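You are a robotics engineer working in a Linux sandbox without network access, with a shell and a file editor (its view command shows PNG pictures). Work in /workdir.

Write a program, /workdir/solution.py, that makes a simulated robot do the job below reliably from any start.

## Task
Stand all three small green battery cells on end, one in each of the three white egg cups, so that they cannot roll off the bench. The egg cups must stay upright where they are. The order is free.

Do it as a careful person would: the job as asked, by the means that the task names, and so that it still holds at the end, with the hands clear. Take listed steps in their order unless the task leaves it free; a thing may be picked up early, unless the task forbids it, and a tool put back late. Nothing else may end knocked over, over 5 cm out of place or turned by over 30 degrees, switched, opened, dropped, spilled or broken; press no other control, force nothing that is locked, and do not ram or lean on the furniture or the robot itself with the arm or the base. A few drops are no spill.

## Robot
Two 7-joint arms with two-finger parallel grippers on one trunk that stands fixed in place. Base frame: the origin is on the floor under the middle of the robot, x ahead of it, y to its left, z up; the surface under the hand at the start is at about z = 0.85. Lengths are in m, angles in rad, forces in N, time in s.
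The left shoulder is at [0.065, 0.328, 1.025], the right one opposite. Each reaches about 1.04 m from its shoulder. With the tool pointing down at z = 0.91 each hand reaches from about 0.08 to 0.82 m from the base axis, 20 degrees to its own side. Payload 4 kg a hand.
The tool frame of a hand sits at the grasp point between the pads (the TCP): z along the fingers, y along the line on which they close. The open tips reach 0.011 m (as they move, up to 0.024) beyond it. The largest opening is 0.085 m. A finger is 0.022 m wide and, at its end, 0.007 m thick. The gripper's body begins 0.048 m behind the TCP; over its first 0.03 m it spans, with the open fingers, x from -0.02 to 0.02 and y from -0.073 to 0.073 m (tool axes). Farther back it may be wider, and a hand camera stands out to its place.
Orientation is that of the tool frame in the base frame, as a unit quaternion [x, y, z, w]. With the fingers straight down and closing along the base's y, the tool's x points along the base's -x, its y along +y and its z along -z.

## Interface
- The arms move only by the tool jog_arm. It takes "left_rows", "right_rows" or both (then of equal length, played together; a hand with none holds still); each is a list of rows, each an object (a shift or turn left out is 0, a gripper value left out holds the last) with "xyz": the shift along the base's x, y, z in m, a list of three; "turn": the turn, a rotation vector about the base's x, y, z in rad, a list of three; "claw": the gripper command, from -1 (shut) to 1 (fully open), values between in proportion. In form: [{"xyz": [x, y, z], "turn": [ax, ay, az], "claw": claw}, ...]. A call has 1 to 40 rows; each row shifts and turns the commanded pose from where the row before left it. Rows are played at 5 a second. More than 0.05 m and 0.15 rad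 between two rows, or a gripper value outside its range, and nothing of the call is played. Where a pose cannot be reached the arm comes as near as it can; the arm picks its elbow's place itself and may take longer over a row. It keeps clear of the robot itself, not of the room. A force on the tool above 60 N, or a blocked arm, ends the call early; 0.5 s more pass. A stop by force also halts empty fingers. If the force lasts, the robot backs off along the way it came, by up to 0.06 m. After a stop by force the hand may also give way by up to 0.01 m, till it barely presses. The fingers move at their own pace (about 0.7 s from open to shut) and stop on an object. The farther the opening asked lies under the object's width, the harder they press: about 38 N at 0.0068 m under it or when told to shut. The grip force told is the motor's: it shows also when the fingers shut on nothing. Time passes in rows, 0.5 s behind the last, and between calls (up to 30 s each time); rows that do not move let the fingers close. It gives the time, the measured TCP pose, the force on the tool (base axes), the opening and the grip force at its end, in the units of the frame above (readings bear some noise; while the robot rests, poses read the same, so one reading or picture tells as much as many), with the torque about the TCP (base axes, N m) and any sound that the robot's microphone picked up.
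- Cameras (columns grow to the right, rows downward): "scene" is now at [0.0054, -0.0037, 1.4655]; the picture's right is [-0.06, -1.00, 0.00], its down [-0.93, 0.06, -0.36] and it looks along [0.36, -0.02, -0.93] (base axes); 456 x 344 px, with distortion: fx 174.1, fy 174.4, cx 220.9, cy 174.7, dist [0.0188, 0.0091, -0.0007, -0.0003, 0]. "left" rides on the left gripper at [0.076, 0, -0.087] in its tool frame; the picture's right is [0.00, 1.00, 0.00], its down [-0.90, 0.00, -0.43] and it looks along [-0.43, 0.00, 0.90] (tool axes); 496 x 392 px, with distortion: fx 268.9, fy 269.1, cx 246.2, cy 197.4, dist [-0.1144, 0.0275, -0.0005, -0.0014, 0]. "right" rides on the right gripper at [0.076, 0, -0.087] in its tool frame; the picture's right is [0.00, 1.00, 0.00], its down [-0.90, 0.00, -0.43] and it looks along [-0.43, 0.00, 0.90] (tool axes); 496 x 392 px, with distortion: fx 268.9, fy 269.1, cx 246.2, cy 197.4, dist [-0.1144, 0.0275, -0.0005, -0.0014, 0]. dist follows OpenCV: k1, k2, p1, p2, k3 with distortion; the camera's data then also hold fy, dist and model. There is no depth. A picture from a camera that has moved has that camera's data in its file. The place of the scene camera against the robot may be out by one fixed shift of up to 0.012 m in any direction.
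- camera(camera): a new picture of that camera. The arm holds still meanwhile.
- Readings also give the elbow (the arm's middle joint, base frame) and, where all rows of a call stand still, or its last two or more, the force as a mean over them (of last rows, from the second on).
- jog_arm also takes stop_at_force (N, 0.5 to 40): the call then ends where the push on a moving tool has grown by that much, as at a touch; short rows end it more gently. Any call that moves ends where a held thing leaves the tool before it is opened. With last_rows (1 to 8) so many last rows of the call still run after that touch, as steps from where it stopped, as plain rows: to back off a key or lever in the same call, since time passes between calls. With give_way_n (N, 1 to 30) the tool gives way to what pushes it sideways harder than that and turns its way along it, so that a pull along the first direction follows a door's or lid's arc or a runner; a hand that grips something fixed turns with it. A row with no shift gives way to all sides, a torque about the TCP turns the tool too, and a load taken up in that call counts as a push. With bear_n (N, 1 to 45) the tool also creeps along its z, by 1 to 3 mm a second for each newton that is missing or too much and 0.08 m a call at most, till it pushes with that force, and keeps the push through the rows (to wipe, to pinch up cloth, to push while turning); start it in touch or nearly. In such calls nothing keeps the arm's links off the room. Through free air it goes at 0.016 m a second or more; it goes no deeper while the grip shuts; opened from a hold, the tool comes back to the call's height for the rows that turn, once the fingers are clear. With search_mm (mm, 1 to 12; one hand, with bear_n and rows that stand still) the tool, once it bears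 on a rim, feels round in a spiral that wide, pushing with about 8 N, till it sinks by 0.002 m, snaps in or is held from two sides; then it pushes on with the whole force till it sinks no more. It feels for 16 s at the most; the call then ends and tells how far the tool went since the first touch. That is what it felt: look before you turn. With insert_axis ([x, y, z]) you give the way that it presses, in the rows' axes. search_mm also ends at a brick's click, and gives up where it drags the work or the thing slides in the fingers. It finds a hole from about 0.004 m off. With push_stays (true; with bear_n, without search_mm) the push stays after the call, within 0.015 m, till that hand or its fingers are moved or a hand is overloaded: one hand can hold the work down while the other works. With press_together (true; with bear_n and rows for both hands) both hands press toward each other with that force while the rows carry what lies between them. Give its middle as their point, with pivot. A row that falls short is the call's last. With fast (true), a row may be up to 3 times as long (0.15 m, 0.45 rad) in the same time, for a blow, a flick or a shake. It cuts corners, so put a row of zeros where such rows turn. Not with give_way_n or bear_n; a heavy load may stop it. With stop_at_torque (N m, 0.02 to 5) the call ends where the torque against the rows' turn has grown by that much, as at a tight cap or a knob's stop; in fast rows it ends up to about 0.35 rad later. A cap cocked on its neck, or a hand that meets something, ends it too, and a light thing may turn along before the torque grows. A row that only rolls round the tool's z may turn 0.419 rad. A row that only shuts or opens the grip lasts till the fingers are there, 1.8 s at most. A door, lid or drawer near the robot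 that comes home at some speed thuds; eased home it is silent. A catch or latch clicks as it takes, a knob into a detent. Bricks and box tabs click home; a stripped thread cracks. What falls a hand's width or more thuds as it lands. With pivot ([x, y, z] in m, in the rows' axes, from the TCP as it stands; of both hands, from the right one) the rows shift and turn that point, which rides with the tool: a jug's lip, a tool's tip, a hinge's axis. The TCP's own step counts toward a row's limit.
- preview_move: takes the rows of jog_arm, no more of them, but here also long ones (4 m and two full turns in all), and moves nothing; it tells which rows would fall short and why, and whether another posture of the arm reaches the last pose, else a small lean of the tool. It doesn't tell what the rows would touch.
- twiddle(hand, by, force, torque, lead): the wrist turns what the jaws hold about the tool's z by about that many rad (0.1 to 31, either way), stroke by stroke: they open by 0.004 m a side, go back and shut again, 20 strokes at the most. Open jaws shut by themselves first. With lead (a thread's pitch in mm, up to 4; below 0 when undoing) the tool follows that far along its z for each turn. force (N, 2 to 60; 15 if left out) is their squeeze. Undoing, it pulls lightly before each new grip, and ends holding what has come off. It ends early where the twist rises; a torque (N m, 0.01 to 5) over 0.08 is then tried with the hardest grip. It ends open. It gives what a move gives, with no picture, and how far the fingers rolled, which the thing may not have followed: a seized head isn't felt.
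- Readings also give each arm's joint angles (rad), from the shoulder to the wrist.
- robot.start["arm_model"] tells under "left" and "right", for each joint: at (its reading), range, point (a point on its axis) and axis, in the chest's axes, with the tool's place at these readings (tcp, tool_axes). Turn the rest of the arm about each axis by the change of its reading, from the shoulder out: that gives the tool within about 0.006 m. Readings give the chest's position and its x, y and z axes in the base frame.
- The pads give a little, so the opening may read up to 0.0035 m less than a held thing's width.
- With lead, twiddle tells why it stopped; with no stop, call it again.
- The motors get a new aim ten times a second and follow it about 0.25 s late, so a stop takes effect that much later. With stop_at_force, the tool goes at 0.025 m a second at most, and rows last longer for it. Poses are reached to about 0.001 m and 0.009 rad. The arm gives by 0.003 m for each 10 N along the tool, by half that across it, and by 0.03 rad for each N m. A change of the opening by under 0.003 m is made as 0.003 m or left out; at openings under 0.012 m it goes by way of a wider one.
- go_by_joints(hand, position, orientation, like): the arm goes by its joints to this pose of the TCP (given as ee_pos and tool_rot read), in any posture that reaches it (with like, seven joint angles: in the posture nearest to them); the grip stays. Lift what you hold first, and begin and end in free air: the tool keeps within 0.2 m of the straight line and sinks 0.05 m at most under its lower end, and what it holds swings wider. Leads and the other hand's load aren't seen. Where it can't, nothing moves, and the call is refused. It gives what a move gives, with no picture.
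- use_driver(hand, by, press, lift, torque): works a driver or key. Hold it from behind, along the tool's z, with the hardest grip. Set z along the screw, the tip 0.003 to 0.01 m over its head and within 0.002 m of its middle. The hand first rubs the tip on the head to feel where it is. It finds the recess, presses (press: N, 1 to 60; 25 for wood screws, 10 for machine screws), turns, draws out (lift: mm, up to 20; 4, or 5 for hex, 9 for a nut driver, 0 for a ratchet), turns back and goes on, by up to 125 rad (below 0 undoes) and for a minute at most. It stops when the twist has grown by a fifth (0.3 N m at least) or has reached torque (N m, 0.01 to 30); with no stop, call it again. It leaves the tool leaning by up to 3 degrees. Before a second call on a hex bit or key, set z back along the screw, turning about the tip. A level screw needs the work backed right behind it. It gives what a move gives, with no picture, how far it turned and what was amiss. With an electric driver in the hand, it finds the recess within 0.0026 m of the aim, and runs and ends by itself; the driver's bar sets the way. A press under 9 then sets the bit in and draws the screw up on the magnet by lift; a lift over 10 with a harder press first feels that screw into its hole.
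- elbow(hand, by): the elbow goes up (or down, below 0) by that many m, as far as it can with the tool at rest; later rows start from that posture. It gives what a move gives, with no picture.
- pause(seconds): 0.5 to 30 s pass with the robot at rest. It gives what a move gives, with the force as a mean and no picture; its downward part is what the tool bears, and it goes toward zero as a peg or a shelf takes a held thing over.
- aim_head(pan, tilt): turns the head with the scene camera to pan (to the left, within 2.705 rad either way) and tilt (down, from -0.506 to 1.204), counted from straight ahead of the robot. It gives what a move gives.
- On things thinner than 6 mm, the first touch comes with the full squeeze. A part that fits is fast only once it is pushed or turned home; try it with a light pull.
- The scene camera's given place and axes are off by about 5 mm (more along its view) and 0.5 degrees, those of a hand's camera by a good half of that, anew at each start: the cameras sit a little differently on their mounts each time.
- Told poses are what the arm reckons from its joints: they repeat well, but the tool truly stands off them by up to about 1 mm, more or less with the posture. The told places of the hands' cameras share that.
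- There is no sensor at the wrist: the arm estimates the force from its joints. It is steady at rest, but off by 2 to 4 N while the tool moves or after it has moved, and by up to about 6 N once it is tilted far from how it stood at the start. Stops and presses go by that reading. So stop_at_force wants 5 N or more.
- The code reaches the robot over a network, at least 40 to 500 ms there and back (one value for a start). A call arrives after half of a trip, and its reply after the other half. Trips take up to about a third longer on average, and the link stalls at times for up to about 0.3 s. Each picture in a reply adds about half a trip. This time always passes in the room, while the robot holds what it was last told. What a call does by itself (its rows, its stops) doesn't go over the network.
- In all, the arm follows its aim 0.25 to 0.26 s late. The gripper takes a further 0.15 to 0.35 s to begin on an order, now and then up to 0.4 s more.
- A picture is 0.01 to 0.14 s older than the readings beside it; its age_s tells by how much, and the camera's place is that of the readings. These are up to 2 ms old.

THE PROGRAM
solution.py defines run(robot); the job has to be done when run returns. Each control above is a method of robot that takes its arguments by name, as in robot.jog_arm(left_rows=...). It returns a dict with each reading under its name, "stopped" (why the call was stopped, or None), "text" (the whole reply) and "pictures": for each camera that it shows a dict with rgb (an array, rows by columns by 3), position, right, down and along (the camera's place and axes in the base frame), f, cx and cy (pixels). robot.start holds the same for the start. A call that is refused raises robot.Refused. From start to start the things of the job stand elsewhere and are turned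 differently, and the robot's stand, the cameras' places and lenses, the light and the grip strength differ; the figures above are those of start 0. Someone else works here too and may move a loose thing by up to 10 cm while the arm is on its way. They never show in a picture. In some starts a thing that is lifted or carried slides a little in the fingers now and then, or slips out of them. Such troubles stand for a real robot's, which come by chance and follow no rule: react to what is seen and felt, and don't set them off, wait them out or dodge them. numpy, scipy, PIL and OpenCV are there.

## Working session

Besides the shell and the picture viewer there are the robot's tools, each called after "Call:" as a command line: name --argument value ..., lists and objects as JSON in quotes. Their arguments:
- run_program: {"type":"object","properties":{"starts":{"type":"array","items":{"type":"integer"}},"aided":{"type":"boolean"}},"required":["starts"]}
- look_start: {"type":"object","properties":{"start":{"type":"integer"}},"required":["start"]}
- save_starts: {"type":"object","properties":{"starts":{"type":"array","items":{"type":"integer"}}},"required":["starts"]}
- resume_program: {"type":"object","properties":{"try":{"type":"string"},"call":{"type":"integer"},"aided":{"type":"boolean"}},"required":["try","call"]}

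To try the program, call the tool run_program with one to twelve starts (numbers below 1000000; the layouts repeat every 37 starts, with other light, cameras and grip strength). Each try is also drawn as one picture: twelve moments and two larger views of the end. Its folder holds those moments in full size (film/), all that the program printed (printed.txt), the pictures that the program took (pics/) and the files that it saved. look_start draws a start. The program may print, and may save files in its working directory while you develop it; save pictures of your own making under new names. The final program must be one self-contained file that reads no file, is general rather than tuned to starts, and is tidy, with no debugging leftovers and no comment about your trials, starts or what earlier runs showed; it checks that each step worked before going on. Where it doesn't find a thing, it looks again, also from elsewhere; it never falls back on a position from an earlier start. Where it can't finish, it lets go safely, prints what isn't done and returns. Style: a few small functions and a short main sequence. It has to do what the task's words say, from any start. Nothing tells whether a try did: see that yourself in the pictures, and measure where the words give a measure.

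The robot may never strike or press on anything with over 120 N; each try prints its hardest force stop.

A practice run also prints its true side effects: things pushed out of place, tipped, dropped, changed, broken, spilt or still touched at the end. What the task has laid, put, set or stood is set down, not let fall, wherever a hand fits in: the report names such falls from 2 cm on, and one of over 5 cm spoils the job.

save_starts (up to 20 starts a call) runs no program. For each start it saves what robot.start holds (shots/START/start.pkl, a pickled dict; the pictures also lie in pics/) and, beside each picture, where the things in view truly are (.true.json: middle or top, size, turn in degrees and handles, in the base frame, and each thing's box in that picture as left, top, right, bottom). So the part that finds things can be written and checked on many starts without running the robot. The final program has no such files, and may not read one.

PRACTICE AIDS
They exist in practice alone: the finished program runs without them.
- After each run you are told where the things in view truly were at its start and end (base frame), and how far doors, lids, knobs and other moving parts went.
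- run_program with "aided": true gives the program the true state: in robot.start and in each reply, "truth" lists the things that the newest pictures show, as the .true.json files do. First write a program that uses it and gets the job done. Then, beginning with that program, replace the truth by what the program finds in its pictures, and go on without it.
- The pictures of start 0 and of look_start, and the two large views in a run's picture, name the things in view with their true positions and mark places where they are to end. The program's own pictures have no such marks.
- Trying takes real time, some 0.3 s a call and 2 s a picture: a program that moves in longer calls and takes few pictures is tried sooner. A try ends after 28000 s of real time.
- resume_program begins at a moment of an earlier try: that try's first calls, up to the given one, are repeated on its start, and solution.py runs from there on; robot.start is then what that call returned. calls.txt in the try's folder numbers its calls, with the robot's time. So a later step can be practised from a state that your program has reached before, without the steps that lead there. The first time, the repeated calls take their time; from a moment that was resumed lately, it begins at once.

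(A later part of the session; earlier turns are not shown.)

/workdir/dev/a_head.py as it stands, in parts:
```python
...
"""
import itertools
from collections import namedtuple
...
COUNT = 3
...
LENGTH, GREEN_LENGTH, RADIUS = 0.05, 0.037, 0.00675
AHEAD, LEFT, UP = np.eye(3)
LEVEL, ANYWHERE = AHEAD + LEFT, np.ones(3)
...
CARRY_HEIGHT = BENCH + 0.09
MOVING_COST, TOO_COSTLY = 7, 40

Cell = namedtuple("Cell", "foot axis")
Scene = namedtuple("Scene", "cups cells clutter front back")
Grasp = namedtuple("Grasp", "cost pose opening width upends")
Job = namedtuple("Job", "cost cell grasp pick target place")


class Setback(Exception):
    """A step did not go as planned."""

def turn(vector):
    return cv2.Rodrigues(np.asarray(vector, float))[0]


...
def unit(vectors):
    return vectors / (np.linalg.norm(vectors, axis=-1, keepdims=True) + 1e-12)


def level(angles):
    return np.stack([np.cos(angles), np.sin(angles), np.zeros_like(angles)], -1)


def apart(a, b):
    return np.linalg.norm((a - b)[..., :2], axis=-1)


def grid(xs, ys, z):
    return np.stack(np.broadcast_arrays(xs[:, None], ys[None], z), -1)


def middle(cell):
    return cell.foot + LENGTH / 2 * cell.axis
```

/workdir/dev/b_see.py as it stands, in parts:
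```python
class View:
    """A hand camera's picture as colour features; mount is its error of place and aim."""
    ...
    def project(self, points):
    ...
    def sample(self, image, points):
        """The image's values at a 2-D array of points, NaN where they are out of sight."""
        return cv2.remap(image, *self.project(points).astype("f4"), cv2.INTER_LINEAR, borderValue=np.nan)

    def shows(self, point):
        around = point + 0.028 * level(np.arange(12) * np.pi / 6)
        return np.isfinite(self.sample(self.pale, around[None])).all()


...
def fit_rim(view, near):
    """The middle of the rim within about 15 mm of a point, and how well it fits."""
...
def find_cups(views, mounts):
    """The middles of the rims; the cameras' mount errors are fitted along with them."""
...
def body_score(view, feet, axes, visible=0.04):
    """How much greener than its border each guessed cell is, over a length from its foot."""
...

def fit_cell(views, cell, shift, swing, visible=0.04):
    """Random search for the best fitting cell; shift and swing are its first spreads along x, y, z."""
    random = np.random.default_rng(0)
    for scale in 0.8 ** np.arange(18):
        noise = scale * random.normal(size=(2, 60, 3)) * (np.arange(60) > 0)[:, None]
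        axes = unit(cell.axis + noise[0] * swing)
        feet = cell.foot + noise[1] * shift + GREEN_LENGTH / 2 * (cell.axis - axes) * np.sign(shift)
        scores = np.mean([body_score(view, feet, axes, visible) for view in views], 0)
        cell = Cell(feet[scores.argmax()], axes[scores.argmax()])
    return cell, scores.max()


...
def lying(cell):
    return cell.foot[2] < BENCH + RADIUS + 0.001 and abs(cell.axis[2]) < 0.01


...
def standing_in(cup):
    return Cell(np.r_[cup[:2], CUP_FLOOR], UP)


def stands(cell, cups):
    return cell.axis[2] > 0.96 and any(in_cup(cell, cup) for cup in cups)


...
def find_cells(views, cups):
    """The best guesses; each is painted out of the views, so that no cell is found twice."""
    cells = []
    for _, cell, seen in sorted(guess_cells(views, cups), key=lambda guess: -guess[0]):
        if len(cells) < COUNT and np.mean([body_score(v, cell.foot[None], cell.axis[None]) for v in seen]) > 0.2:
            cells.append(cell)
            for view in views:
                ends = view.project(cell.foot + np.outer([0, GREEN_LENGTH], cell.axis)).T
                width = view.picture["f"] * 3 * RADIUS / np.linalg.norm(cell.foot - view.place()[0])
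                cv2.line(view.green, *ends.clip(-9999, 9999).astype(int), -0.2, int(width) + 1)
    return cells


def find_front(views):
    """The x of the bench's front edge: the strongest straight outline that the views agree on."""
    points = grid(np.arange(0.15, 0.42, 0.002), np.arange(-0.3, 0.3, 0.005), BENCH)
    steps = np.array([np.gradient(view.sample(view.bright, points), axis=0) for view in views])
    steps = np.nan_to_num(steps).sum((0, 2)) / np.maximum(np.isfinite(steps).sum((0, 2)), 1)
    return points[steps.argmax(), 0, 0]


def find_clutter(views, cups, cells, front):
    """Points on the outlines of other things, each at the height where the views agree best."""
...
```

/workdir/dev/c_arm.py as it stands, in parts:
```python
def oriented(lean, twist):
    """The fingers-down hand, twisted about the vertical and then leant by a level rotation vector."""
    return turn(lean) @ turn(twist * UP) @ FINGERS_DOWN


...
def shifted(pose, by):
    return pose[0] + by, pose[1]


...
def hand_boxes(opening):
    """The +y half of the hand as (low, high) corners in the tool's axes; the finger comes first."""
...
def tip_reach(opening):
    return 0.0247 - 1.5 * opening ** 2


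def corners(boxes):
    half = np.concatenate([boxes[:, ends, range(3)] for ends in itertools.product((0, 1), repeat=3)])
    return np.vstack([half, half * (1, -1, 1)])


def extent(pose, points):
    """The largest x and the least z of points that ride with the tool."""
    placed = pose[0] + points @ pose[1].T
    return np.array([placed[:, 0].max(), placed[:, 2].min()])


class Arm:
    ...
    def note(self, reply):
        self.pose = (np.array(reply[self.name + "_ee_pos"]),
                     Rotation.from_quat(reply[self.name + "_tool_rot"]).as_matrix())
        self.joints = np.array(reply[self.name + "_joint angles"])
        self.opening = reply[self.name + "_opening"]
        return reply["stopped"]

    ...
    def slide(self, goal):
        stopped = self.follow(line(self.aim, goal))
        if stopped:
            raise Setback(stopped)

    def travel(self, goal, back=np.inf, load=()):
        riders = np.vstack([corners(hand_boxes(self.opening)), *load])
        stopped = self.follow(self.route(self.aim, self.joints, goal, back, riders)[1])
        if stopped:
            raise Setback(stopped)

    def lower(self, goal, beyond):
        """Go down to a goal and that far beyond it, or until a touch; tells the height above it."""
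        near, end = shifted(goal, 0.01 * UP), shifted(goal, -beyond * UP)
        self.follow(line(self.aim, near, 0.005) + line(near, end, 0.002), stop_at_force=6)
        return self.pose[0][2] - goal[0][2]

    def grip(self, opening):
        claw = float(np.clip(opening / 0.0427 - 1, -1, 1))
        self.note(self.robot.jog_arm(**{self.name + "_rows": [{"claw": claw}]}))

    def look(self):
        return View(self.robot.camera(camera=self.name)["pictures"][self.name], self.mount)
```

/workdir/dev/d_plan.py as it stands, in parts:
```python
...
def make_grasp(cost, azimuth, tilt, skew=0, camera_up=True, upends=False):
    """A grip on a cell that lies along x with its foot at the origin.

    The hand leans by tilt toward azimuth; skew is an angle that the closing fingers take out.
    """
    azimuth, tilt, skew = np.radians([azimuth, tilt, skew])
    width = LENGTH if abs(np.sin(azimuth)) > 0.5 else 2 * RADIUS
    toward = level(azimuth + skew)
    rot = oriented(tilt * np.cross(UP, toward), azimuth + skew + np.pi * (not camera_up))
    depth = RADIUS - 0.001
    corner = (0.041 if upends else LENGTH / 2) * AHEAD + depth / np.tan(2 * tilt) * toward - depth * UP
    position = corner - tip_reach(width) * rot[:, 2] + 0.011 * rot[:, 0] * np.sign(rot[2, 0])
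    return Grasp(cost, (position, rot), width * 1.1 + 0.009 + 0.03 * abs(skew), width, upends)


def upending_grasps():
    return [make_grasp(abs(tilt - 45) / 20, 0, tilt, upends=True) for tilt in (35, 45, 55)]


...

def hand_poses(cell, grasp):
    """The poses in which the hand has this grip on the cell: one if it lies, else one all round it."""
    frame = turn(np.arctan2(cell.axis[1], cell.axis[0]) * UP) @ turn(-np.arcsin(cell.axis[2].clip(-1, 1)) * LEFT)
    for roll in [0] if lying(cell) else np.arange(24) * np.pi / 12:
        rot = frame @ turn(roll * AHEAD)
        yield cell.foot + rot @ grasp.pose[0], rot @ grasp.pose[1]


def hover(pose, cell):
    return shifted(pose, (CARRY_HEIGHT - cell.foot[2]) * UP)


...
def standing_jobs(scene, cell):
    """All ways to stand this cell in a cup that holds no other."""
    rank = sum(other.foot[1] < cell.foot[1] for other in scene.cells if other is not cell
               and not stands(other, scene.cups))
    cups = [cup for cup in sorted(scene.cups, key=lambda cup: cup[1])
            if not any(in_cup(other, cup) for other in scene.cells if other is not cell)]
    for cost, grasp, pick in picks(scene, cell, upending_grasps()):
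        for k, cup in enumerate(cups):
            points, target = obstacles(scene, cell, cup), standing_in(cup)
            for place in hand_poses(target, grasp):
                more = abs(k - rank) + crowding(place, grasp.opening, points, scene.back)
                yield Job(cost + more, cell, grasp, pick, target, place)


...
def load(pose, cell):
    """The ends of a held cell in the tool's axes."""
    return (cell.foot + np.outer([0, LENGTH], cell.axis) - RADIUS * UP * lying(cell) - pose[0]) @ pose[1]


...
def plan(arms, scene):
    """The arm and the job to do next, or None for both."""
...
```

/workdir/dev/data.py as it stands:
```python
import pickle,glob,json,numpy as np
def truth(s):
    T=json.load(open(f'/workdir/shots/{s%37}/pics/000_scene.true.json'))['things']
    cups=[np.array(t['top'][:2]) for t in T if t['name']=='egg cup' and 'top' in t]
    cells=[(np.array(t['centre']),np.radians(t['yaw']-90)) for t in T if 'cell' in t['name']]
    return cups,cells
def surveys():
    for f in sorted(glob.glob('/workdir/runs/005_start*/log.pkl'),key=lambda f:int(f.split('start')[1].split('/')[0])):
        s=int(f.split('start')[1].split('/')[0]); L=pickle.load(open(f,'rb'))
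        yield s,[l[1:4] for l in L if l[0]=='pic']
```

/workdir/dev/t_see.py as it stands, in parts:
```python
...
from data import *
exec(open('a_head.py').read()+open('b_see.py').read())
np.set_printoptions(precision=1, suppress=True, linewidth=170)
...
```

```bash
cd /workdir/dev; df -h /workdir | tail -1; python - <<'E'
s=open('b_see.py').read()
s=s.replace("def fit_cell(views, cell, shift, swing, visible=0.04):","def fit_cell(views, cell, shift, swing):").replace("body_score(view, feet, axes, visible) for","body_score(view, feet, axes) for")
s=s.replace("for v in seen]) > 0.2:","for v in seen]) > 0.22:")
open('b_see.py','w').write(s)
s=open('a_head.py').read()
s=s.replace('"cost pose opening width upends"','"cost pose held opening width upends"')
s=s.replace("MOVING_COST, TOO_COSTLY = 7, 40\n",'''MOVING_COST, TOO_COSTLY = 7, 40
ROUNDS = 20

# Poses of the left hand as (position, lean toward the robot, twist); the right hand mirrors them.
PARKED = ((0.28, 0.55, 1.13), 0, 1.25 * np.pi)
VIEWPOINTS = (((0.31, 0.3, 1.17), 0.25, 1.45 * np.pi), ((0.32, 0.2, 1.17), 0.35, np.pi),
              ((0.30, 0.2, 1.17), 0.25, 0.5 * np.pi), ((0.29, 0.2, 1.17), 0.25, 0.2))
VIEWPOINT_SHIFTS = ((0, 0, 0), (0, 0.1, -0.04), (0, -0.09, -0.07))
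ELBOW_UP = [-0.8, 0, 0, 1.6, 0, 1.6, 0]
''')
open('a_head.py','w').write(s)
s=open('d_plan.py').read()
a=s.index("    azimuth, tilt, skew = np.radians"); b=s.index("def upending_grasps")
s=s[:a]+'''    azimuth, tilt, skew = np.radians([azimuth, tilt, skew])
    width = LENGTH if abs(np.sin(azimuth)) > 0.5 else 2 * RADIUS
    rot = oriented(tilt * np.cross(UP, level(azimuth)), azimuth + np.pi * (not camera_up))
    depth, point = RADIUS - 0.001, (0.041 if upends else LENGTH / 2) * AHEAD
    corner = depth / np.tan(2 * tilt) * level(azimuth) - depth * UP
    offset = corner - tip_reach(width) * rot[:, 2] + 0.011 * rot[:, 0] * np.sign(rot[2, 0])
    pose, held = ((point + turn(angle * UP) @ offset, turn(angle * UP) @ rot) for angle in (skew, 0))
    return Grasp(cost, pose, held, width * 1.1 + 0.009 + 0.03 * abs(skew), width, upends)


'''+s[b:]
s=s.replace("def hand_poses(cell, grasp):","def hand_poses(cell, grip):").replace("yield cell.foot + rot @ grasp.pose[0], rot @ grasp.pose[1]","yield cell.foot + rot @ grip[0], rot @ grip[1]")
s=s.replace("hand_poses(cell, grasp)","hand_poses(cell, grasp.pose)").replace("hand_poses(target, grasp)","hand_poses(target, grasp.held)")
open('d_plan.py','w').write(s)
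s=open('c_arm.py').read()
s=s.replace('''    def look(self):
''','''    def posed(self, position, lean, twist):
        return np.array(position) * (1, self.side, 1), oriented(-lean * LEFT, twist * self.side)

    def park(self, back=np.inf):
        """Go aside with the hand open, and into a posture that leaves all joints room."""
        position, rot = self.posed(*PARKED)
        self.travel((position, rot), back)
        self.grip(1)
        if abs(self.joints - ELBOW_UP).max() > 0.6:
            with contextlib.suppress(self.robot.Refused):
                self.note(self.robot.elbow(hand=self.name, by=0.2))
                self.note(self.robot.go_by_joints(hand=self.name, position=position.tolist(), like=ELBOW_UP,
                                                  orientation=Rotation.from_matrix(rot).as_quat().tolist()))

    def look(self):
''')
open('c_arm.py','w').write(s)
s=open('a_head.py').read()
open('a_head.py','w').write(s.replace("import itertools","import contextlib\nimport itertools"))
E
cat > e_act.py <<'E'
def take_views(arm, shift):
    views = []
    for position, lean, twist in VIEWPOINTS:
        with contextlib.suppress(Setback):
            arm.travel(arm.posed(np.add(position, shift), lean, twist))
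            views.append(arm.look())
    arm.park()
    return views


def survey(arms, mounts, back, attempt):
    """What is on the bench; looks again from elsewhere while something is missing.

    The bench is taken to be free of tall things as far back as cups and cells have been seen on it.
    """
    found = []
    for shift in np.roll(VIEWPOINT_SHIFTS, -attempt, 0):
        views = [view for arm in arms for view in take_views(arm, shift)]
        mounts[:] = 0
        cups = find_cups(views, mounts)
        cells, front = find_cells(views, cups), find_front(views)
        back = max([back] + [point[0] + 0.01 for point in cups + [middle(cell) for cell in cells]])
        found.append(Scene(cups, cells, find_clutter(views, cups, cells, front), front, back))
        if len(cups) == len(cells) == COUNT:
            break
    return max(found[::-1], key=lambda scene: len(scene.cups) + len(scene.cells))


def carried_along(pose, before, after):
    """The pose that is to the cell after what this one is to the cell before."""
    rot = turn(np.cross(before.axis, after.axis))
    return after.foot + rot @ (pose[0] - before.foot), rot @ pose[1]


def holds(arm, grasp):
    return grasp.width - 0.004 < arm.opening < grasp.opening - 0.005


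def sticks_out(view, cell):
    """How much farther the foot of the held cell shows along its axis than expected."""
    offsets = np.arange(-0.02, 0.02, 0.0005)
    scores = body_score(view, cell.foot - np.outer(offsets, cell.axis), np.tile(cell.axis, (len(offsets), 1)), 0.014)
    return offsets[scores.argmax()] if scores.max() > 0.12 else np.inf


def in_hand(pose, ends):
    foot, top = pose[0] + ends @ pose[1].T
    return Cell(foot, unit(top - foot))


def pick_up(arm, job, back):
    """Grip the cell where a last look from close by shows it; gives the cell as it then lies."""
    arm.grip(job.grasp.opening)
    arm.travel(hover(job.pick, job.cell), back)
    cell, score = fit_cell([arm.look()], job.cell, 0.004 * LEVEL, 0.15 * LEVEL * lying(job.cell))
    if score < 0.22 or apart(middle(cell), middle(job.cell)) > 0.012 or cell.axis @ job.cell.axis < 0.96:
        raise Setback("the cell is no longer where it was")
    pick = carried_along(job.pick, job.cell, cell)
    arm.slide(hover(pick, cell))
    if arm.lower(pick, 0) > 0.003:
        raise Setback("the hand met something on its way down")
    arm.grip(0)
    if not holds(arm, job.grasp):
        raise Setback("the fingers did not close on the cell")
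    return cell


def aim_at_cup(arm, job, ends):
    """The pose that stands the held cell on the cup's floor, from a look at both."""
    view = arm.look()
    out = sticks_out(view, in_hand(arm.pose, ends))
    if abs(out) > 0.004:
        raise Setback("the cell has slid in the fingers")
    rim, score = fit_rim(view, job.target.foot)
    if score < 0.5:
        raise Setback("the cup is no longer where it was")
    if apart(rim, job.target.foot) < 0.005:
        rim = (rim + job.target.foot) / 2
    return carried_along(job.place, in_hand(job.place, ends), standing_in(rim))


def deliver(arm, job, cell, back):
    """Take the gripped cell to its target and lower it until it touches."""
    ends = (cell.foot + np.outer([0, LENGTH], cell.axis) - arm.pose[0]) @ arm.pose[1]
    if job.grasp.upends:
        out = sticks_out(arm.look(), cell)
        if abs(out) > 0.004:
            raise Setback("the fingers closed on the wrong part of the cell")
        ends = ends - out * cell.axis @ arm.pose[1]
    riders = load(arm.pose, cell)
    arm.slide(hover(arm.aim, cell))
    arm.travel(hover(job.place, job.target), back, riders)
    if not holds(arm, job.grasp):
        raise Setback("the cell slipped out of the fingers")
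    place = aim_at_cup(arm, job, ends) if job.grasp.upends else job.place
    arm.slide(hover(place, job.target))
    height = arm.lower(place, 0.008 * job.grasp.upends)
    if not -0.006 < height < 0.006:
        raise Setback("the cell did not touch down at the height of its target")


def rise(arm):
    """Go straight up until the whole hand is above the things on the bench."""
    lowest = extent(arm.aim, corners(hand_boxes(arm.opening)))[1]
    if lowest < CARRY_HEIGHT - 0.01:
        arm.slide(shifted(arm.aim, (CARRY_HEIGHT + 0.005 - lowest) * UP))


def put_back(arm, job, pick, cell, back):
    """Lower a cell that can't be delivered onto the place that it came from."""
    if apart(arm.aim[0], pick[0]) > 0.003 or arm.aim[0][2] > pick[0][2] + 0.003:
        arm.slide(shifted(arm.aim, max(0, hover(job.place, job.target)[0][2] - arm.aim[0][2]) * UP))
        arm.travel(hover(pick, cell), back, load(pick, cell))
        arm.lower(pick, 0)


def carry_out(arm, job, back):
    cell = pick_up(arm, job, back)
    pick = arm.aim
    try:
        deliver(arm, job, cell, back)
    except Setback:
        if holds(arm, job.grasp):
            put_back(arm, job, pick, cell, back)
        raise


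def let_go(arm, job, back):
    arm.grip(job.grasp.opening)
    rise(arm)
    arm.park(back)


def filled_cups(scene):
    return sum(any(stands(cell, [cup]) for cell in scene.cells) for cup in scene.cups)


def run(robot):
    mounts = np.zeros((2, 6))
    arms = [Arm(robot, name, mount) for name, mount in zip(("left", "right"), mounts)]
    for arm in arms:
        arm.slide(shifted(arm.aim, (PARKED[0][0] - arm.aim[0][0]) * AHEAD))
        arm.park()
    scene, setbacks = survey(arms, mounts, 0, 0), 0
    for _ in range(ROUNDS):
        if filled_cups(scene) == COUNT or setbacks > 4:
            break
        arm, job = plan(arms, scene)
        try:
            if job is None:
                raise Setback("no free way to a cell and a cup was found")
            carry_out(arm, job, scene.back)
            setbacks = 0
        except Setback as reason:
            print("Trying again:", reason)
            setbacks += 1
        if job is not None:
            let_go(arm, job, scene.back)
        scene = survey(arms, mounts, scene.back, setbacks // 2)
    missing = COUNT - filled_cups(scene)
    print(f"Not done: {missing} of the cups hold no standing cell." if missing else "All cells stand in their cups.")
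E
cat > z_dev.py <<'E'


import pickle, time, traceback
np.set_printoptions(precision=3, suppress=True, linewidth=200)
_LOG=[]; _TXT=open('dev.txt','w'); _T=[0]
def _say(*a): print('[%d %.0f]'%(_N[0],_T[0]),*a,file=_TXT,flush=True)
_N=[0]
class _Spy:
    def __init__(s,r): s._r=r; s.start=r.start; s.Refused=r.Refused
    def __getattr__(s,n):
        def f(**k):
            try: r=getattr(s._r,n)(**k)
            except s.Refused as e: _say('REFUSED',n,e); raise
            _N[0]+=1; _T[0]=r.get('time_s',_T[0])
            _LOG.append((n,k,{a:b for a,b in r.items() if a!='text'}))
            if n=='preview_move' and 'short' in r['text']: _say('preview',r['text'][:260].replace('\n',' '))
            if r.get('stopped'): _say('stopped',r['stopped'][:110])
            if 'sound' in r['text']: _say('SOUND',[l for l in r['text'].split('\n') if 'sound' in l])
            if n in('go_by_joints',): _say(n,k['hand'],r[k['hand']+'_joint angles'])
            return r
        return f
def _wrap(name,fmt,cls=None):
    g=getattr(cls,name) if cls else globals()[name]
    def f(*a,**k):
        r=g(*a,**k); _LOG.append(('fn',name,r if name in('survey','sticks_out','pick_up','aim_at_cup') else r[1] if name=='plan' else None,a[1].copy() if name=='survey' else None))
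        t=fmt(r,*a)
        if t: _say(name,t)
        return r
    setattr(cls,name,f) if cls else globals().__setitem__(name,f)
_az=lambda v:int(np.degrees(np.arctan2(v[1],v[0]))%360)
_c=lambda c:'%s@%d/%d'%(middle(c),_az(c.axis),np.degrees(np.arcsin(np.clip(c.axis[2],-1,1))))
_wrap('survey',lambda r,arms,m,*a:'cups %s cells %s front %.3f back %.3f mounts %s'%(np.array(r.cups)[:,:2].ravel(),[_c(c) for c in r.cells],r.front,r.back,(m*1000).round().astype(int).ravel()))
_wrap('plan',lambda r,*a:r[1] and '%s cost %.1f %s open %.3f cell %s tilt %d az %d -> %s az %d'%(r[0].name,r[1].cost,'UP' if r[1].grasp.upends else 'move',r[1].grasp.opening,_c(r[1].cell),round(np.degrees(np.arccos(-r[1].pick[1][2,2]))),_az(-r[1].pick[1][:,2]),_c(r[1].target),_az(-r[1].place[1][:,2])) or 'NONE')
_wrap('pick_up',lambda r,arm,job,b:'%s moved %s opening %.4f'%(_c(r),(middle(r)-middle(job.cell))[:2]*1000,arm.opening))
_wrap('sticks_out',lambda r,*a:'%.1f'%(r*1000))
_wrap('aim_at_cup',lambda r,arm,job,e:'shift %s opening %.4f'%((r[0]-job.place[0])*1000,arm.opening))
_wrap('lower',lambda r,arm,*a:'%.1f mm'%(r*1000),Arm)
_run=run
def run(robot):
    t=time.time()
    try: _run(_Spy(robot))
    except Exception: _say(traceback.format_exc()); print('CRASH')
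    _say('end real %.0f'%(time.time()-t)); pickle.dump([tuple(tuple(x) if hasattr(x,'_fields') and False else x for x in l) for l in _LOG if l[0]!='fn'],open('log.pkl','wb'))
E
cat > build.sh <<'E'
cd /workdir/dev
python - "$1" <<'P'
import sys
parts=['a_head.py','b_see.py','c_arm.py','d_plan.py','e_act.py']+(['z_dev.py'] if sys.argv[1]=='dev' else [])
open('/workdir/solution.py','w').write('\n\n\n'.join(open(f).read().strip('\n') for f in parts)+'\n')
P
python -m py_compile /workdir/solution.py && wc -l /workdir/solution.py
E
bash build.sh dev; python -m pyflakes /workdir/solution.py 2>&1 | head
```

```text
/dev/vda        252G  1.6G   80G   2% /
840 /workdir/solution.py
python3.13: No module named pyflakes
```

Call:
run_program --starts '[0,9]' --aided true

```text
start 0: the program ran to its end; ended at 1518 s after 632 calls; force stops 0; side effects: none; picture: runs/006_start0/film.png
truly, at the start (base frame, m): rechargeable cell middle [0.304, 0.266, 0.857], turned -64.0 degrees; egg cup top [0.276, 0.199, 0.872], turned -158.0 degrees; rechargeable cell middle [0.271, 0.09, 0.857], turned 11.0 degrees; egg cup top [0.394, 0.056, 0.872], turned -149.0 degrees; rechargeable cell middle [0.302, -0.115, 0.857], turned 19.0 degrees; egg cup top [0.333, -0.039, 0.872], turned 35.0 degrees; fruit dryer switch middle [0.481, 0.3, 1.132], turned to -0.0 degrees (shut 0.0, open 36.0); fruit dryer door middle [0.483, 0.397, 0.985], turned to 0.0 degrees (shut 0.0, open 120.0); churn lid middle [0.547, 0.01, 1.006], turned to -0.0 degrees (shut 0.0, open 100.0); churn beater middle [0.55, -0.004, 0.95], turned to -0.0 degrees (shut 0.0, open 360.0); churn crank middle [0.55, -0.091, 0.914], turned to -0.0 degrees (shut 0.0, open 360.0); fruit dryer upper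 tray middle [0.635, 0.4, 1.044], slid to 0.0 (shut 0.0, open 0.2); fruit dryer middle [0.64, 0.4, 1.005], turned -90.0 degrees; fruit dryer middle tray middle [0.635, 0.4, 0.974], slid to 0.0 (shut 0.0, open 0.2); butter churn middle [0.55, 0.01, 0.925], turned -90.0 degrees; egg cup middle [0.333, -0.039, 0.873], turned 35.0 degrees
truly, at the end (base frame, m): rechargeable cell middle [0.273, 0.195, 0.897], turned 178.0 degrees; egg cup top [0.276, 0.199, 0.872], turned -158.0 degrees; rechargeable cell middle [0.395, 0.055, 0.897], turned 74.0 degrees; egg cup top [0.394, 0.056, 0.872], turned -149.0 degrees; rechargeable cell middle [0.334, -0.039, 0.897], turned 29.0 degrees; egg cup top [0.333, -0.039, 0.872], turned 35.0 degrees; new-laid egg middle [0.363, -0.592, 0.891], turned -90.0 degrees; new-laid egg middle [0.363, -0.644, 0.891], turned -90.0 degrees; new-laid egg middle [0.417, -0.592, 0.891], turned -90.0 degrees; apple ring middle [0.31, 0.59, 0.854], turned -90.0 degrees; apple ring middle [0.31, 0.512, 0.854], turned -90.0 degrees; new-laid egg middle [0.417, -0.644, 0.891], turned -90.0 degrees; new-laid egg middle [0.363, -0.696, 0.891], turned -90.0 degrees; fruit dryer door middle [0.483, 0.397, 0.985], turned to 0.0 degrees (shut 0.0, open 120.0); apple ring middle [0.31, 0.434, 0.854], turned -90.0 degrees; stand mixer beater middle [0.518, -0.37, 1.058], turned to 0.0 degrees (shut 0.0, open 180.0)
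truly, parts that move: fruit dryer switch turns from 0 (shut) to 36 (open) degrees: -0 at the start, -0 to -0 on the way, -0 at the end; fruit dryer door turns from 0 (shut) to 120 (open) degrees: 0 at the start, 0 to 0 on the way, 0 at the end; churn lid turns from 0 (shut) to 100 (open) degrees: -0 at the start, -0 to -0 on the way, -0 at the end; churn beater turns from 0 (shut) to 360 (open) degrees: -0 at the start, -0 to -0 on the way, -0 at the end; churn crank turns from 0 (shut) to 360 (open) degrees: -0 at the start, -0 to -0 on the way, -0 at the end; fruit dryer upper tray slides from 0 (shut) to 200 (open) mm: 0 at the start, 0 to 0 on the way, 0 at the end; fruit dryer middle tray slides from 0 (shut) to 200 (open) mm: 0 at the start, 0 to 0 on the way, 0 at the end; stand mixer beater turns from 0 (shut) to 180 (open) degrees: 0 at the start, 0 to 0 on the way, 0 at the end
Trying again: no free way to a cell and a cup was found
Trying again: no free way to a cell and a cup was found
Trying again: no free way to a cell and a cup was found
Trying again: no free way to a cell and a cup was found
Trying again: the cell is no longer where it was
Not done: 1 of the cups hold no standing cell.

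start 9: the program ran to its end; ended at 1388 s after 675 calls; force stops 0; side effects: none; picture: runs/006_start9/film.png
truly, at the start (base frame, m): rechargeable cell middle [0.428, 0.304, 0.857], turned -81.0 degrees; egg cup top [0.353, 0.215, 0.872], turned 8.0 degrees; rechargeable cell middle [0.424, 0.067, 0.857], turned -178.0 degrees; egg cup top [0.35, 0.011, 0.872], turned 78.0 degrees; rechargeable cell middle [0.338, -0.115, 0.857], turned -177.0 degrees; egg cup top [0.418, -0.131, 0.872], turned -116.0 degrees; fruit dryer switch middle [0.531, 0.3, 1.132], turned to -0.0 degrees (shut 0.0, open 36.0); fruit dryer door middle [0.533, 0.397, 0.985], turned to 0.0 degrees (shut 0.0, open 120.0); churn lid middle [0.597, 0.01, 1.006], turned to -0.0 degrees (shut 0.0, open 100.0); egg cup middle [0.418, -0.131, 0.873], turned -116.0 degrees; churn beater middle [0.6, -0.004, 0.95], turned to -0.0 degrees (shut 0.0, open 360.0); churn crank middle [0.6, -0.091, 0.914], turned to -0.0 degrees (shut 0.0, open 360.0); egg cup middle [0.35, 0.011, 0.873], turned 78.0 degrees; rubber bung middle [0.35, -0.21, 0.865], turned -90.0 degrees; butter churn middle [0.6, 0.01, 0.925], turned -90.0 degrees; fruit dryer upper tray middle [0.685, 0.4, 1.044], slid to 0.0 (shut 0.0, open 0.2)
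truly, at the end (base frame, m): rechargeable cell middle [0.35, 0.212, 0.897], turned 150.0 degrees; egg cup top [0.353, 0.215, 0.872], turned 8.0 degrees; rechargeable cell middle [0.35, 0.01, 0.897], turned 60.0 degrees; egg cup top [0.35, 0.011, 0.872], turned 78.0 degrees; rechargeable cell middle [0.417, -0.131, 0.897], turned 75.0 degrees; egg cup top [0.418, -0.131, 0.872], turned -116.0 degrees; new-laid egg middle [0.413, -0.592, 0.891], turned -90.0 degrees; apple ring middle [0.36, 0.512, 0.854], turned -90.0 degrees; apple ring middle [0.36, 0.59, 0.854], turned -90.0 degrees; new-laid egg middle [0.413, -0.644, 0.891], turned -90.0 degrees; new-laid egg middle [0.467, -0.592, 0.891], turned -90.0 degrees; apple ring middle [0.36, 0.434, 0.854], turned -90.0 degrees; new-laid egg middle [0.413, -0.696, 0.891], turned -90.0 degrees; new-laid egg middle [0.467, -0.644, 0.891], turned -90.0 degrees; fruit dryer door middle [0.533, 0.397, 0.985], turned to 0.0 degrees (shut 0.0, open 120.0); new-laid egg middle [0.467, -0.696, 0.891], turned -90.0 degrees
truly, parts that move: fruit dryer switch turns from 0 (shut) to 36 (open) degrees: -0 at the start, -0 to -0 on the way, -0 at the end; fruit dryer door turns from 0 (shut) to 120 (open) degrees: 0 at the start, 0 to 0 on the way, 0 at the end; churn lid turns from 0 (shut) to 100 (open) degrees: -0 at the start, -0 to -0 on the way, -0 at the end; churn beater turns from 0 (shut) to 360 (open) degrees: -0 at the start, -0 to -0 on the way, -0 at the end; churn crank turns from 0 (shut) to 360 (open) degrees: -0 at the start, -0 to -0 on the way, -0 at the end; fruit dryer upper tray slides from 0 (shut) to 200 (open) mm: 0 at the start, 0 to 0 on the way, 0 at the end; stand mixer beater turns from 0 (shut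) to 180 (open) degrees: 0 at the start, 0 to 0 on the way, 0 at the end; stand mixer head turns from 0 (shut) to 50 (open) degrees: 0 at the start, 0 to 0 on the way, 0 at the end
Trying again: no free way to a cell and a cup was found
Trying again: the cell is no longer where it was
Trying again: the cell is no longer where it was
Trying again: no free way to a cell and a cup was found
Trying again: no free way to a cell and a cup was found
Not done: 1 of the cups hold no standing cell.
```

```bash
cd /workdir; wc -l dev/[a-ez]_*.py; cut -c1-290 runs/006_start0/dev.txt | head -60
```

```text
   73 dev/a_head.py
  213 dev/b_see.py
  171 dev/c_arm.py
  175 dev/d_plan.py
  161 dev/e_act.py
   43 dev/z_dev.py
  836 total
[5 15] go_by_joints left [-0.4, -0.021, 0.382, 1.609, 0.007, 1.552, -0.003]
[28 71] survey cups [ 0.392  0.056  0.332 -0.039  0.275  0.197] cells ['[0.302 0.264 0.857]@206/0', '[ 0.302 -0.116  0.857]@289/0', '[0.271 0.087 0.857]@281/0'] front 0.228 back 0.402 mounts [ 0  2  6  2  2  1  0 -1  3  2 -2 -1]
[29 71] plan right cost 0.5 UP open 0.024 cell [0.271 0.087 0.857]@281/0 tilt 35 az 281 -> [0.392 0.056 0.897]@0/90 az 164
[34 89] lower 1.2 mm
[35 90] pick_up [0.272 0.089 0.857]@280/0 moved [0.697 1.868] opening 0.0136
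[36 90] sticks_out 0.0
[39 96] sticks_out 0.0
[39 96] aim_at_cup shift [0.257 1.958 1.534] opening 0.0136
[41 103] stopped stopped in row 20 (right hand): the force on the tool changed by as much as was asked; the commanded pose now 
[41 103] lower 1.3 mm
[47 121] go_by_joints right [-0.38, -0.019, 0.398, 1.606, 0.01, 1.553, -0.007]
[67 168] survey cups [ 0.332 -0.04   0.275  0.197  0.393  0.055] cells ['[0.302 0.264 0.857]@206/0', '[ 0.302 -0.117  0.857]@289/0', '[0.394 0.054 0.897]@80/87'] front 0.228 back 0.404 mounts [ 0  2  6  3  3  2  0 -1  4  3 -2 -1]
[83 168] preview right hand would fall short: row 22 (row 22: the arm would meet the other arm; short by 0.044 m and 0.0 rad; no clear posture reaches the last pose from here; it does with the tool turned by [0.07, 0.244, 0.0] rad about the base axes)
[106 168] plan right cost 11.6 move open 0.033 cell [0.302 0.264 0.857]@206/0 tilt 15 az 224 -> [0.313 0.12  0.857]@240/0 az 240
[111 216] lower -0.2 mm
[112 218] pick_up [0.303 0.266 0.857]@206/0 moved [0.769 1.947] opening 0.0136
[116 228] lower 0.4 mm
[140 284] survey cups [ 0.332 -0.039  0.275  0.197  0.393  0.055] cells ['[0.313 0.117 0.857]@240/0', '[ 0.302 -0.117  0.857]@289/0', '[0.394 0.055 0.897]@25/85'] front 0.228 back 0.404 mounts [ 0  2  6  2  2  2  0 -1  3  3 -2 -1]
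[141 284] preview right hand would fall short: row 22 (row 22: the arm would meet the other arm; short by 0.04 m and 0.0 rad; no clear posture reaches the last pose from here; it does with the tool turned by [0.07, 0.244, 0.0] rad about the base axes)
[142 284] plan right cost 0.5 UP open 0.024 cell [0.313 0.117 0.857]@240/0 tilt 35 az 240 -> [0.275 0.197 0.897]@0/90 az 270
[147 304] lower -0.8 mm
[148 305] pick_up [0.314 0.119 0.857]@239/0 moved [1.055 1.243] opening 0.0136
[149 305] sticks_out 1.0
[152 314] sticks_out -2.0
[152 314] aim_at_cup shift [-3.384  0.803  1.767] opening 0.0136
[154 321] stopped stopped in row 19 (right hand): the force on the tool changed by as much as was asked; the commanded pose now 
[154 321] lower 0.2 mm
[160 339] REFUSED go_by_joints it found no way there; nothing moved
[182 399] REFUSED go_by_joints it found no way there; nothing moved
[194 429] go_by_joints left [-0.244, -0.023, 0.532, 1.611, 0.014, 1.552, -0.003]
[206 473] go_by_joints right [-0.962, 0.002, -0.176, 1.592, 0.003, 1.553, -0.002]
[226 523] survey cups [ 0.333 -0.04   0.393  0.054  0.274  0.197] cells ['[ 0.303 -0.116  0.857]@289/0', '[0.393 0.052 0.897]@193/83'] front 0.230 back 0.404 mounts [-1  2  5  2  2  4  0 -1  5  3 -2  1]
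[228 523] plan right cost 8.4 move open 0.024 cell [ 0.303 -0.116  0.857]@289/0 tilt 15 az 289 -> [0.315 0.06  0.857]@180/0 az 180
[233 546] lower -0.1 mm
[234 548] pick_up [ 0.303 -0.116  0.857]@289/0 moved [-0.539  0.089] opening 0.0136
[238 560] stopped stopped in row 21 (right hand): the force on the tool changed by as much as was asked; the commanded pose now 
[238 560] lower 0.3 mm
[244 575] go_by_joints right [-0.274, -0.021, 0.504, 1.611, 0.012, 1.552, -0.005]
[276 650] go_by_joints left [-0.26, -0.024, 0.518, 1.609, 0.012, 1.553, -0.002]
[288 678] go_by_joints right [-0.257, -0.024, 0.522, 1.611, 0.01, 1.552, -0.003]
[308 727] survey cups [ 0.331 -0.037  0.274  0.196  0.393  0.053] cells ['[0.316 0.053 0.857]@180/0', '[0.392 0.049 0.897]@201/79'] front 0.228 back 0.404 mounts [-1  2  6  2  1  3  0 -1  5  3 -2  2]
[313 727] plan right cost 18.1 UP open 0.024 cell [0.316 0.053 0.857]@180/0 tilt 35 az 180 -> [ 0.331 -0.037  0.897]@0/90 az 120
[318 755] lower -0.9 mm
[319 757] pick_up [0.318 0.058 0.857]@180/0 moved [1.398 4.636] opening 0.0136
[320 757] sticks_out 0.0
[323 764] sticks_out 0.0
[323 764] aim_at_cup shift [ 2.045 -1.381 -0.707] opening 0.0136
[325 770] stopped stopped in row 19 (right hand): the force on the tool changed by as much as was asked; the commanded pose now 
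[325 770] lower 0.8 mm
[331 785] go_by_joints right [-0.311, -0.026, 0.468, 1.614, 0.012, 1.546, -0.009]
[363 862] go_by_joints left [-0.316, -0.023, 0.461, 1.611, 0.014, 1.55, -0.009]
[375 890] go_by_joints right [-0.651, -0.01, 0.138, 1.6, 0.0, 1.553, 0.003]
[395 939] survey cups [ 0.332 -0.037  0.274  0.197  0.393  0.053] cells ['[ 0.332 -0.034  0.897]@227/86', '[0.392 0.048 0.897]@203/78'] front 0.228 back 0.404 mounts [-1  3  6  0  2  4  0 -1  5  3 -1  2]
[395 939] plan NONE
[427 1017] go_by_joints left [-0.344, -0.021, 0.44, 1.609, 0.007, 1.552, 0.002]
[439 1044] go_by_joints right [-0.513, -0.019, 0.271, 1.607, 0.007, 1.548, -0.002]
[459 1094] survey cups [ 0.331 -0.037  0.274  0.196  0.394  0.052] cells ['[ 0.331 -0.034  0.897]@189/85', '[0.393 0.048 0.897]@199/78'] front 0.228 back 0.404 mounts [-1  2  6  2  2  3  0 -1  5  2 -1  0]
[459 1094] plan NONE
[519 1243] survey cups [ 0.393  0.056  0.332 -0.039  0.275  0.197] cells ['[ 0.332 -0.039  0.897]@211/87', '[0.394 0.055 0.897]@39/85'] front 0.230 back 0.404 mounts [-1  2  6  2  2  2  0 -1  3  3 -1 -2]
[519 1243] plan NONE
```

```bash
cd /workdir/dev; cat > lg.py <<'E'
import sys,time,pickle,glob; sys.path.insert(0,'/workdir/dev')
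import warnings; warnings.simplefilter('ignore')
exec(''.join(open('/workdir/dev/'+f).read() for f in ('a_head.py','b_see.py','c_arm.py','d_plan.py','e_act.py')))
np.set_printoptions(precision=3, suppress=True, linewidth=190)
def surveys_of(run):
    """lists of (call index, hand, reply) of 8 survey pictures"""
    L=pickle.load(open(f'/workdir/runs/{run}/log.pkl','rb')); cur=[]
    for i,(n,k,r) in enumerate(L):
        if n=='camera' and r['pictures'][k['camera']]['position'][2]>1.12:
            cur.append((i,k['camera'],r))
            if len(cur)==8: yield cur; cur=[]
def views_of(S):
    M=np.zeros((2,6)); return [View(r['pictures'][h],M[int(h=='right')]) for _,h,r in S],M
def crop(v,p,half=0.04,size=110):
    u=v.project(p); d=np.linalg.norm(p-v.place()[0]); k=size/(2*half*269/d)
    return cv2.warpAffine(v.picture['rgb'],np.array([[k,0,size/2-k*u[0]],[0,k,size/2-k*u[1]]]),(size,size),flags=cv2.INTER_CUBIC)
E
cat > t_cup.py <<'E'
from lg import *
rows=[]
for run,k in (('006_start0',9),('006_start9',-1)):
    S=list(surveys_of(run)); print(len(S)); 
    for S_ in [S[k]]:
        V,M=views_of(S_); C=find_cups(V,M)
        for c in C:
            W=[v for v in V if v.shows(c)]; cell,sc=fit_cell(W,standing_in(c),.002*LEVEL,.3*LEVEL)
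            print(c,'%.2f'%sc,cell.axis,[('%.2f'%body_score(v,cell.foot[None],cell.axis[None])[0],int(np.degrees(np.arccos(unit(v.place()[0]-c)[2])))) for v in W])
            ims=[crop(v,c,size=150) for v in W]; rows.append(np.hstack(ims+[0*ims[0]]*(8-len(ims))))
cv2.imwrite('m.png',np.vstack(rows)[...,::-1])
E
python t_cup.py; cut -c1-250 ../runs/006_start9/dev.txt | grep -v -e go_by -e stopped -e sticks | head -24
```

```text
23
[0.393 0.056 0.896] 0.22 [0.08  0.035 0.996] [('0.20', 42), ('0.15', 21), ('0.26', 34), ('0.19', 50), ('0.27', 34), ('0.26', 42)]
[ 0.332 -0.039  0.896] 0.25 [-0.024 -0.023  0.999] [('0.20', 49), ('0.27', 32), ('0.27', 37), ('0.24', 43), ('0.24', 23), ('0.29', 30)]
[0.275 0.197 0.896] 0.11 [0.132 0.011 0.991] [('0.12', 26), ('0.09', 12), ('0.11', 10), ('0.12', 12)]
27
[0.352 0.214 0.896] 0.20 [-0.099  0.032  0.995] [('0.30', 39), ('0.02', 14), ('0.23', 12), ('0.27', 29)]
[0.352 0.009 0.896] 0.26 [-0.143 -0.098  0.985] [('0.27', 40), ('0.24', 42)]
[ 0.419 -0.132  0.896] 0.23 [-0.068  0.005  0.998] [('0.21', 48), ('0.25', 27), ('0.24', 41)]
[28 63] survey cups [ 0.418 -0.132  0.351  0.01   0.351  0.215] cells ['[0.426 0.304 0.857]@188/0', '[0.424 0.068 0.857]@91/0', '[ 0.339 -0.115  0.857]@92/0'] front 0.280 back 0.436 mounts [-1  0 -2  1 -4  4  1  0 -1 -6 -2  7]
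[29 63] preview right hand would fall short: row 25, 26, 27 (row 25: the arm would meet the other arm; short by 0.009 m and 0.227 rad; no clear posture reaches the last pose from here; it does with the tool turned by [-0.052, 0.209, -0.157] rad about
[31 63] plan left cost 0.5 UP open 0.024 cell [ 0.339 -0.115  0.857]@92/0 tilt 35 az 92 -> [ 0.418 -0.132  0.897]@0/90 az 164
[36 80] lower 0.8 mm
[37 81] pick_up [ 0.336 -0.114  0.857]@92/0 moved [-2.469  0.569] opening 0.0137
[41 86] aim_at_cup shift [-2.303  0.027  0.61 ] opening 0.0137
[43 92] lower 2.7 mm
[93 195] survey cups [ 0.352  0.215  0.351  0.011  0.419 -0.132] cells ['[0.426 0.304 0.857]@189/0', '[0.424 0.067 0.857]@91/0', '[ 0.419 -0.129  0.897]@192/86'] front 0.280 back 0.436 mounts [ 0  0 -1  0 -2  0  1 -1  0 -3 -1 -2]
[94 195] preview right hand would fall short: row 25, 26, 27 (row 25: the arm would meet the other arm; short by 0.011 m and 0.279 rad; no clear posture reaches the last pose from here; it does with the tool turned by [-0.052, 0.209, -0.157] rad abou
[97 195] plan right cost 9.0 UP open 0.024 cell [0.426 0.304 0.857]@189/0 tilt 35 az 189 -> [0.352 0.215 0.897]@0/90 az 240
[102 212] lower -0.4 mm
[103 213] pick_up [0.429 0.305 0.857]@188/0 moved [2.252 1.435] opening 0.0137
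[107 221] aim_at_cup shift [ 0.564 -0.508  0.256] opening 0.0137
[109 227] lower 0.1 mm
[178 383] survey cups [ 0.35   0.011  0.419 -0.131  0.351  0.215] cells ['[0.424 0.069 0.857]@92/0', '[ 0.418 -0.132  0.897]@231/87'] front 0.280 back 0.436 mounts [-1  0 -2  0 -5  7  2  0 -3 -4 -2 13]
[180 383] plan left cost 13.0 move open 0.064 cell [0.424 0.069 0.857]@92/0 tilt 30 az 182 -> [0.345 0.09  0.857]@180/0 az 270
[185 401] lower -2.1 mm
[186 403] pick_up [0.424 0.067 0.857]@92/0 moved [ 0.086 -1.322] opening 0.0499
[190 413] lower -0.2 mm
[260 552] survey cups [ 0.35   0.011  0.419 -0.131  0.351  0.215] cells ['[0.346 0.092 0.857]@180/0', '[ 0.418 -0.132  0.897]@234/87', '[0.337 0.204 0.906]@217/54'] front 0.280 back 0.436 mounts [-2  0 -2  2 -6  5  1  0 -3 -4 -4  9]
[262 552] plan right cost 0.5 UP open 0.024 cell [0.346 0.092 0.857]@180/0 tilt 35 az 180 -> [0.35  0.011 0.897]@0/90 az 149
[267 570] lower -0.5 mm
[268 572] pick_up [0.347 0.092 0.857]@180/0 moved [ 1.136 -0.444] opening 0.0137
[272 578] aim_at_cup shift [-0.028  0.798  0.31 ] opening 0.0137
```

View /workdir/dev/m.png

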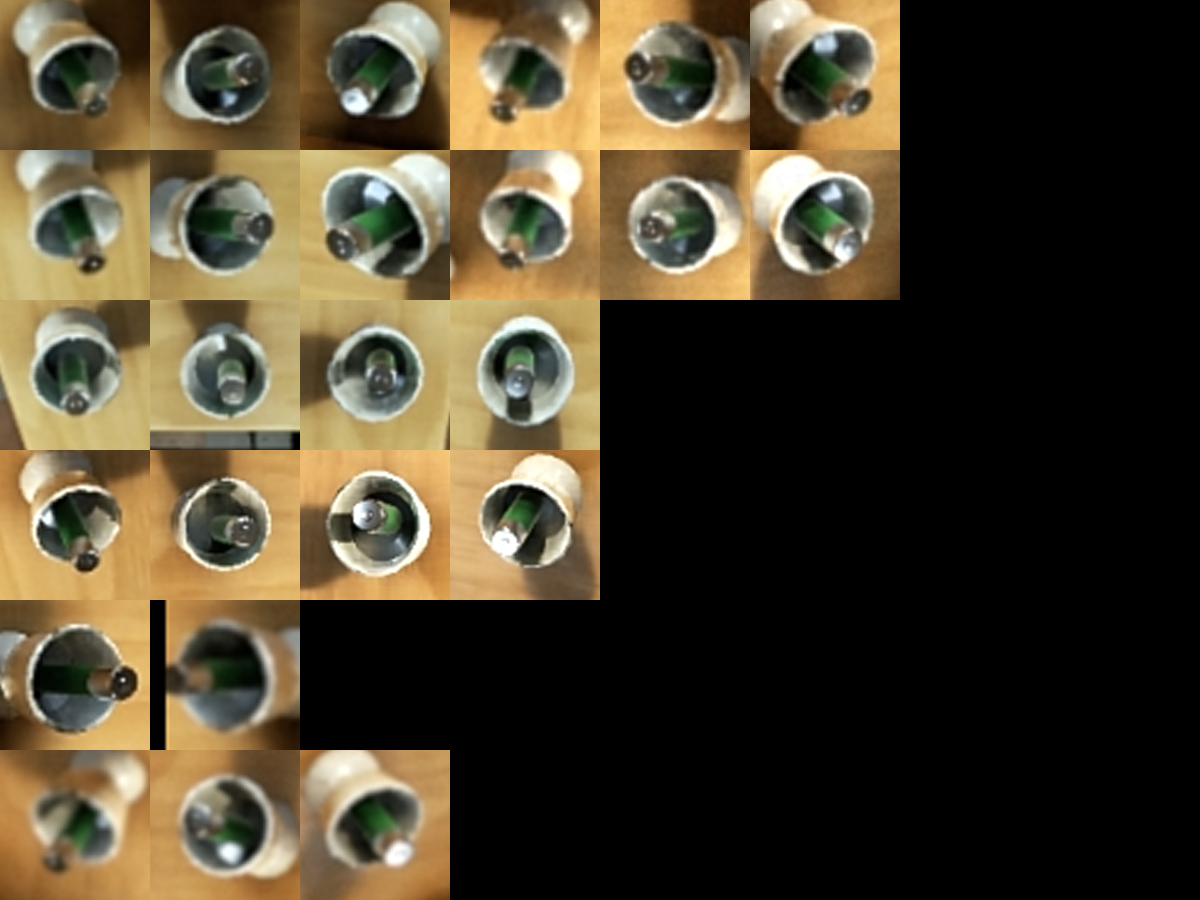

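```bash
cd /workdir/dev; cat > t_cup.py <<'E'
from lg import *
import data
def mouth(v,c):
    p=grid(*(c[i]+np.arange(-.02,.0201,.001) for i in (0,1)),RIM); return np.percentile(v.sample(v.green,p)[apart(p,c)<.02],96)
E=[];F=[]
for s,P in data.surveys():
    M=np.zeros((2,6)); V=[View(p[2],M[int(p[0]=='right')]) for p in P[:8]]
    for c in find_cups(V,M): E.append([mouth(v,c) for v in V if v.shows(c)])
for run in ('006_start0','006_start9'):
    for S in list(surveys_of(run))[:14]:
        V,M=views_of(S); T=[np.array(t['centre']) for _,_,r in S for t in r['truth'] if 'cell' in t['name']]
        for c in find_cups(V,M): (F if any(apart(t,c)<.02 for t in T) else E).append([mouth(v,c) for v in V if v.shows(c)])
for n,X in (('empty',E),('full',F)):
    print(n,len(X),'mean',np.percentile([np.mean(x) for x in X],[0,5,50,95,100]),'each',np.percentile(np.concatenate(X),[0,5,50,95,100]),'views',np.bincount([len(x) for x in X]))
E
python t_cup.py
```

```text
empty 62 mean [-0.128 -0.048  0.023  0.054  0.074] each [-0.128 -0.04   0.038  0.069  0.079] views [ 0  6  8  9 22  1 11  5]
full 58 mean [0.281 0.297 0.412 0.45  0.45 ] each [0.114 0.19  0.45  0.45  0.45 ] views [ 0  1  6 12 16  0 11 12]
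```

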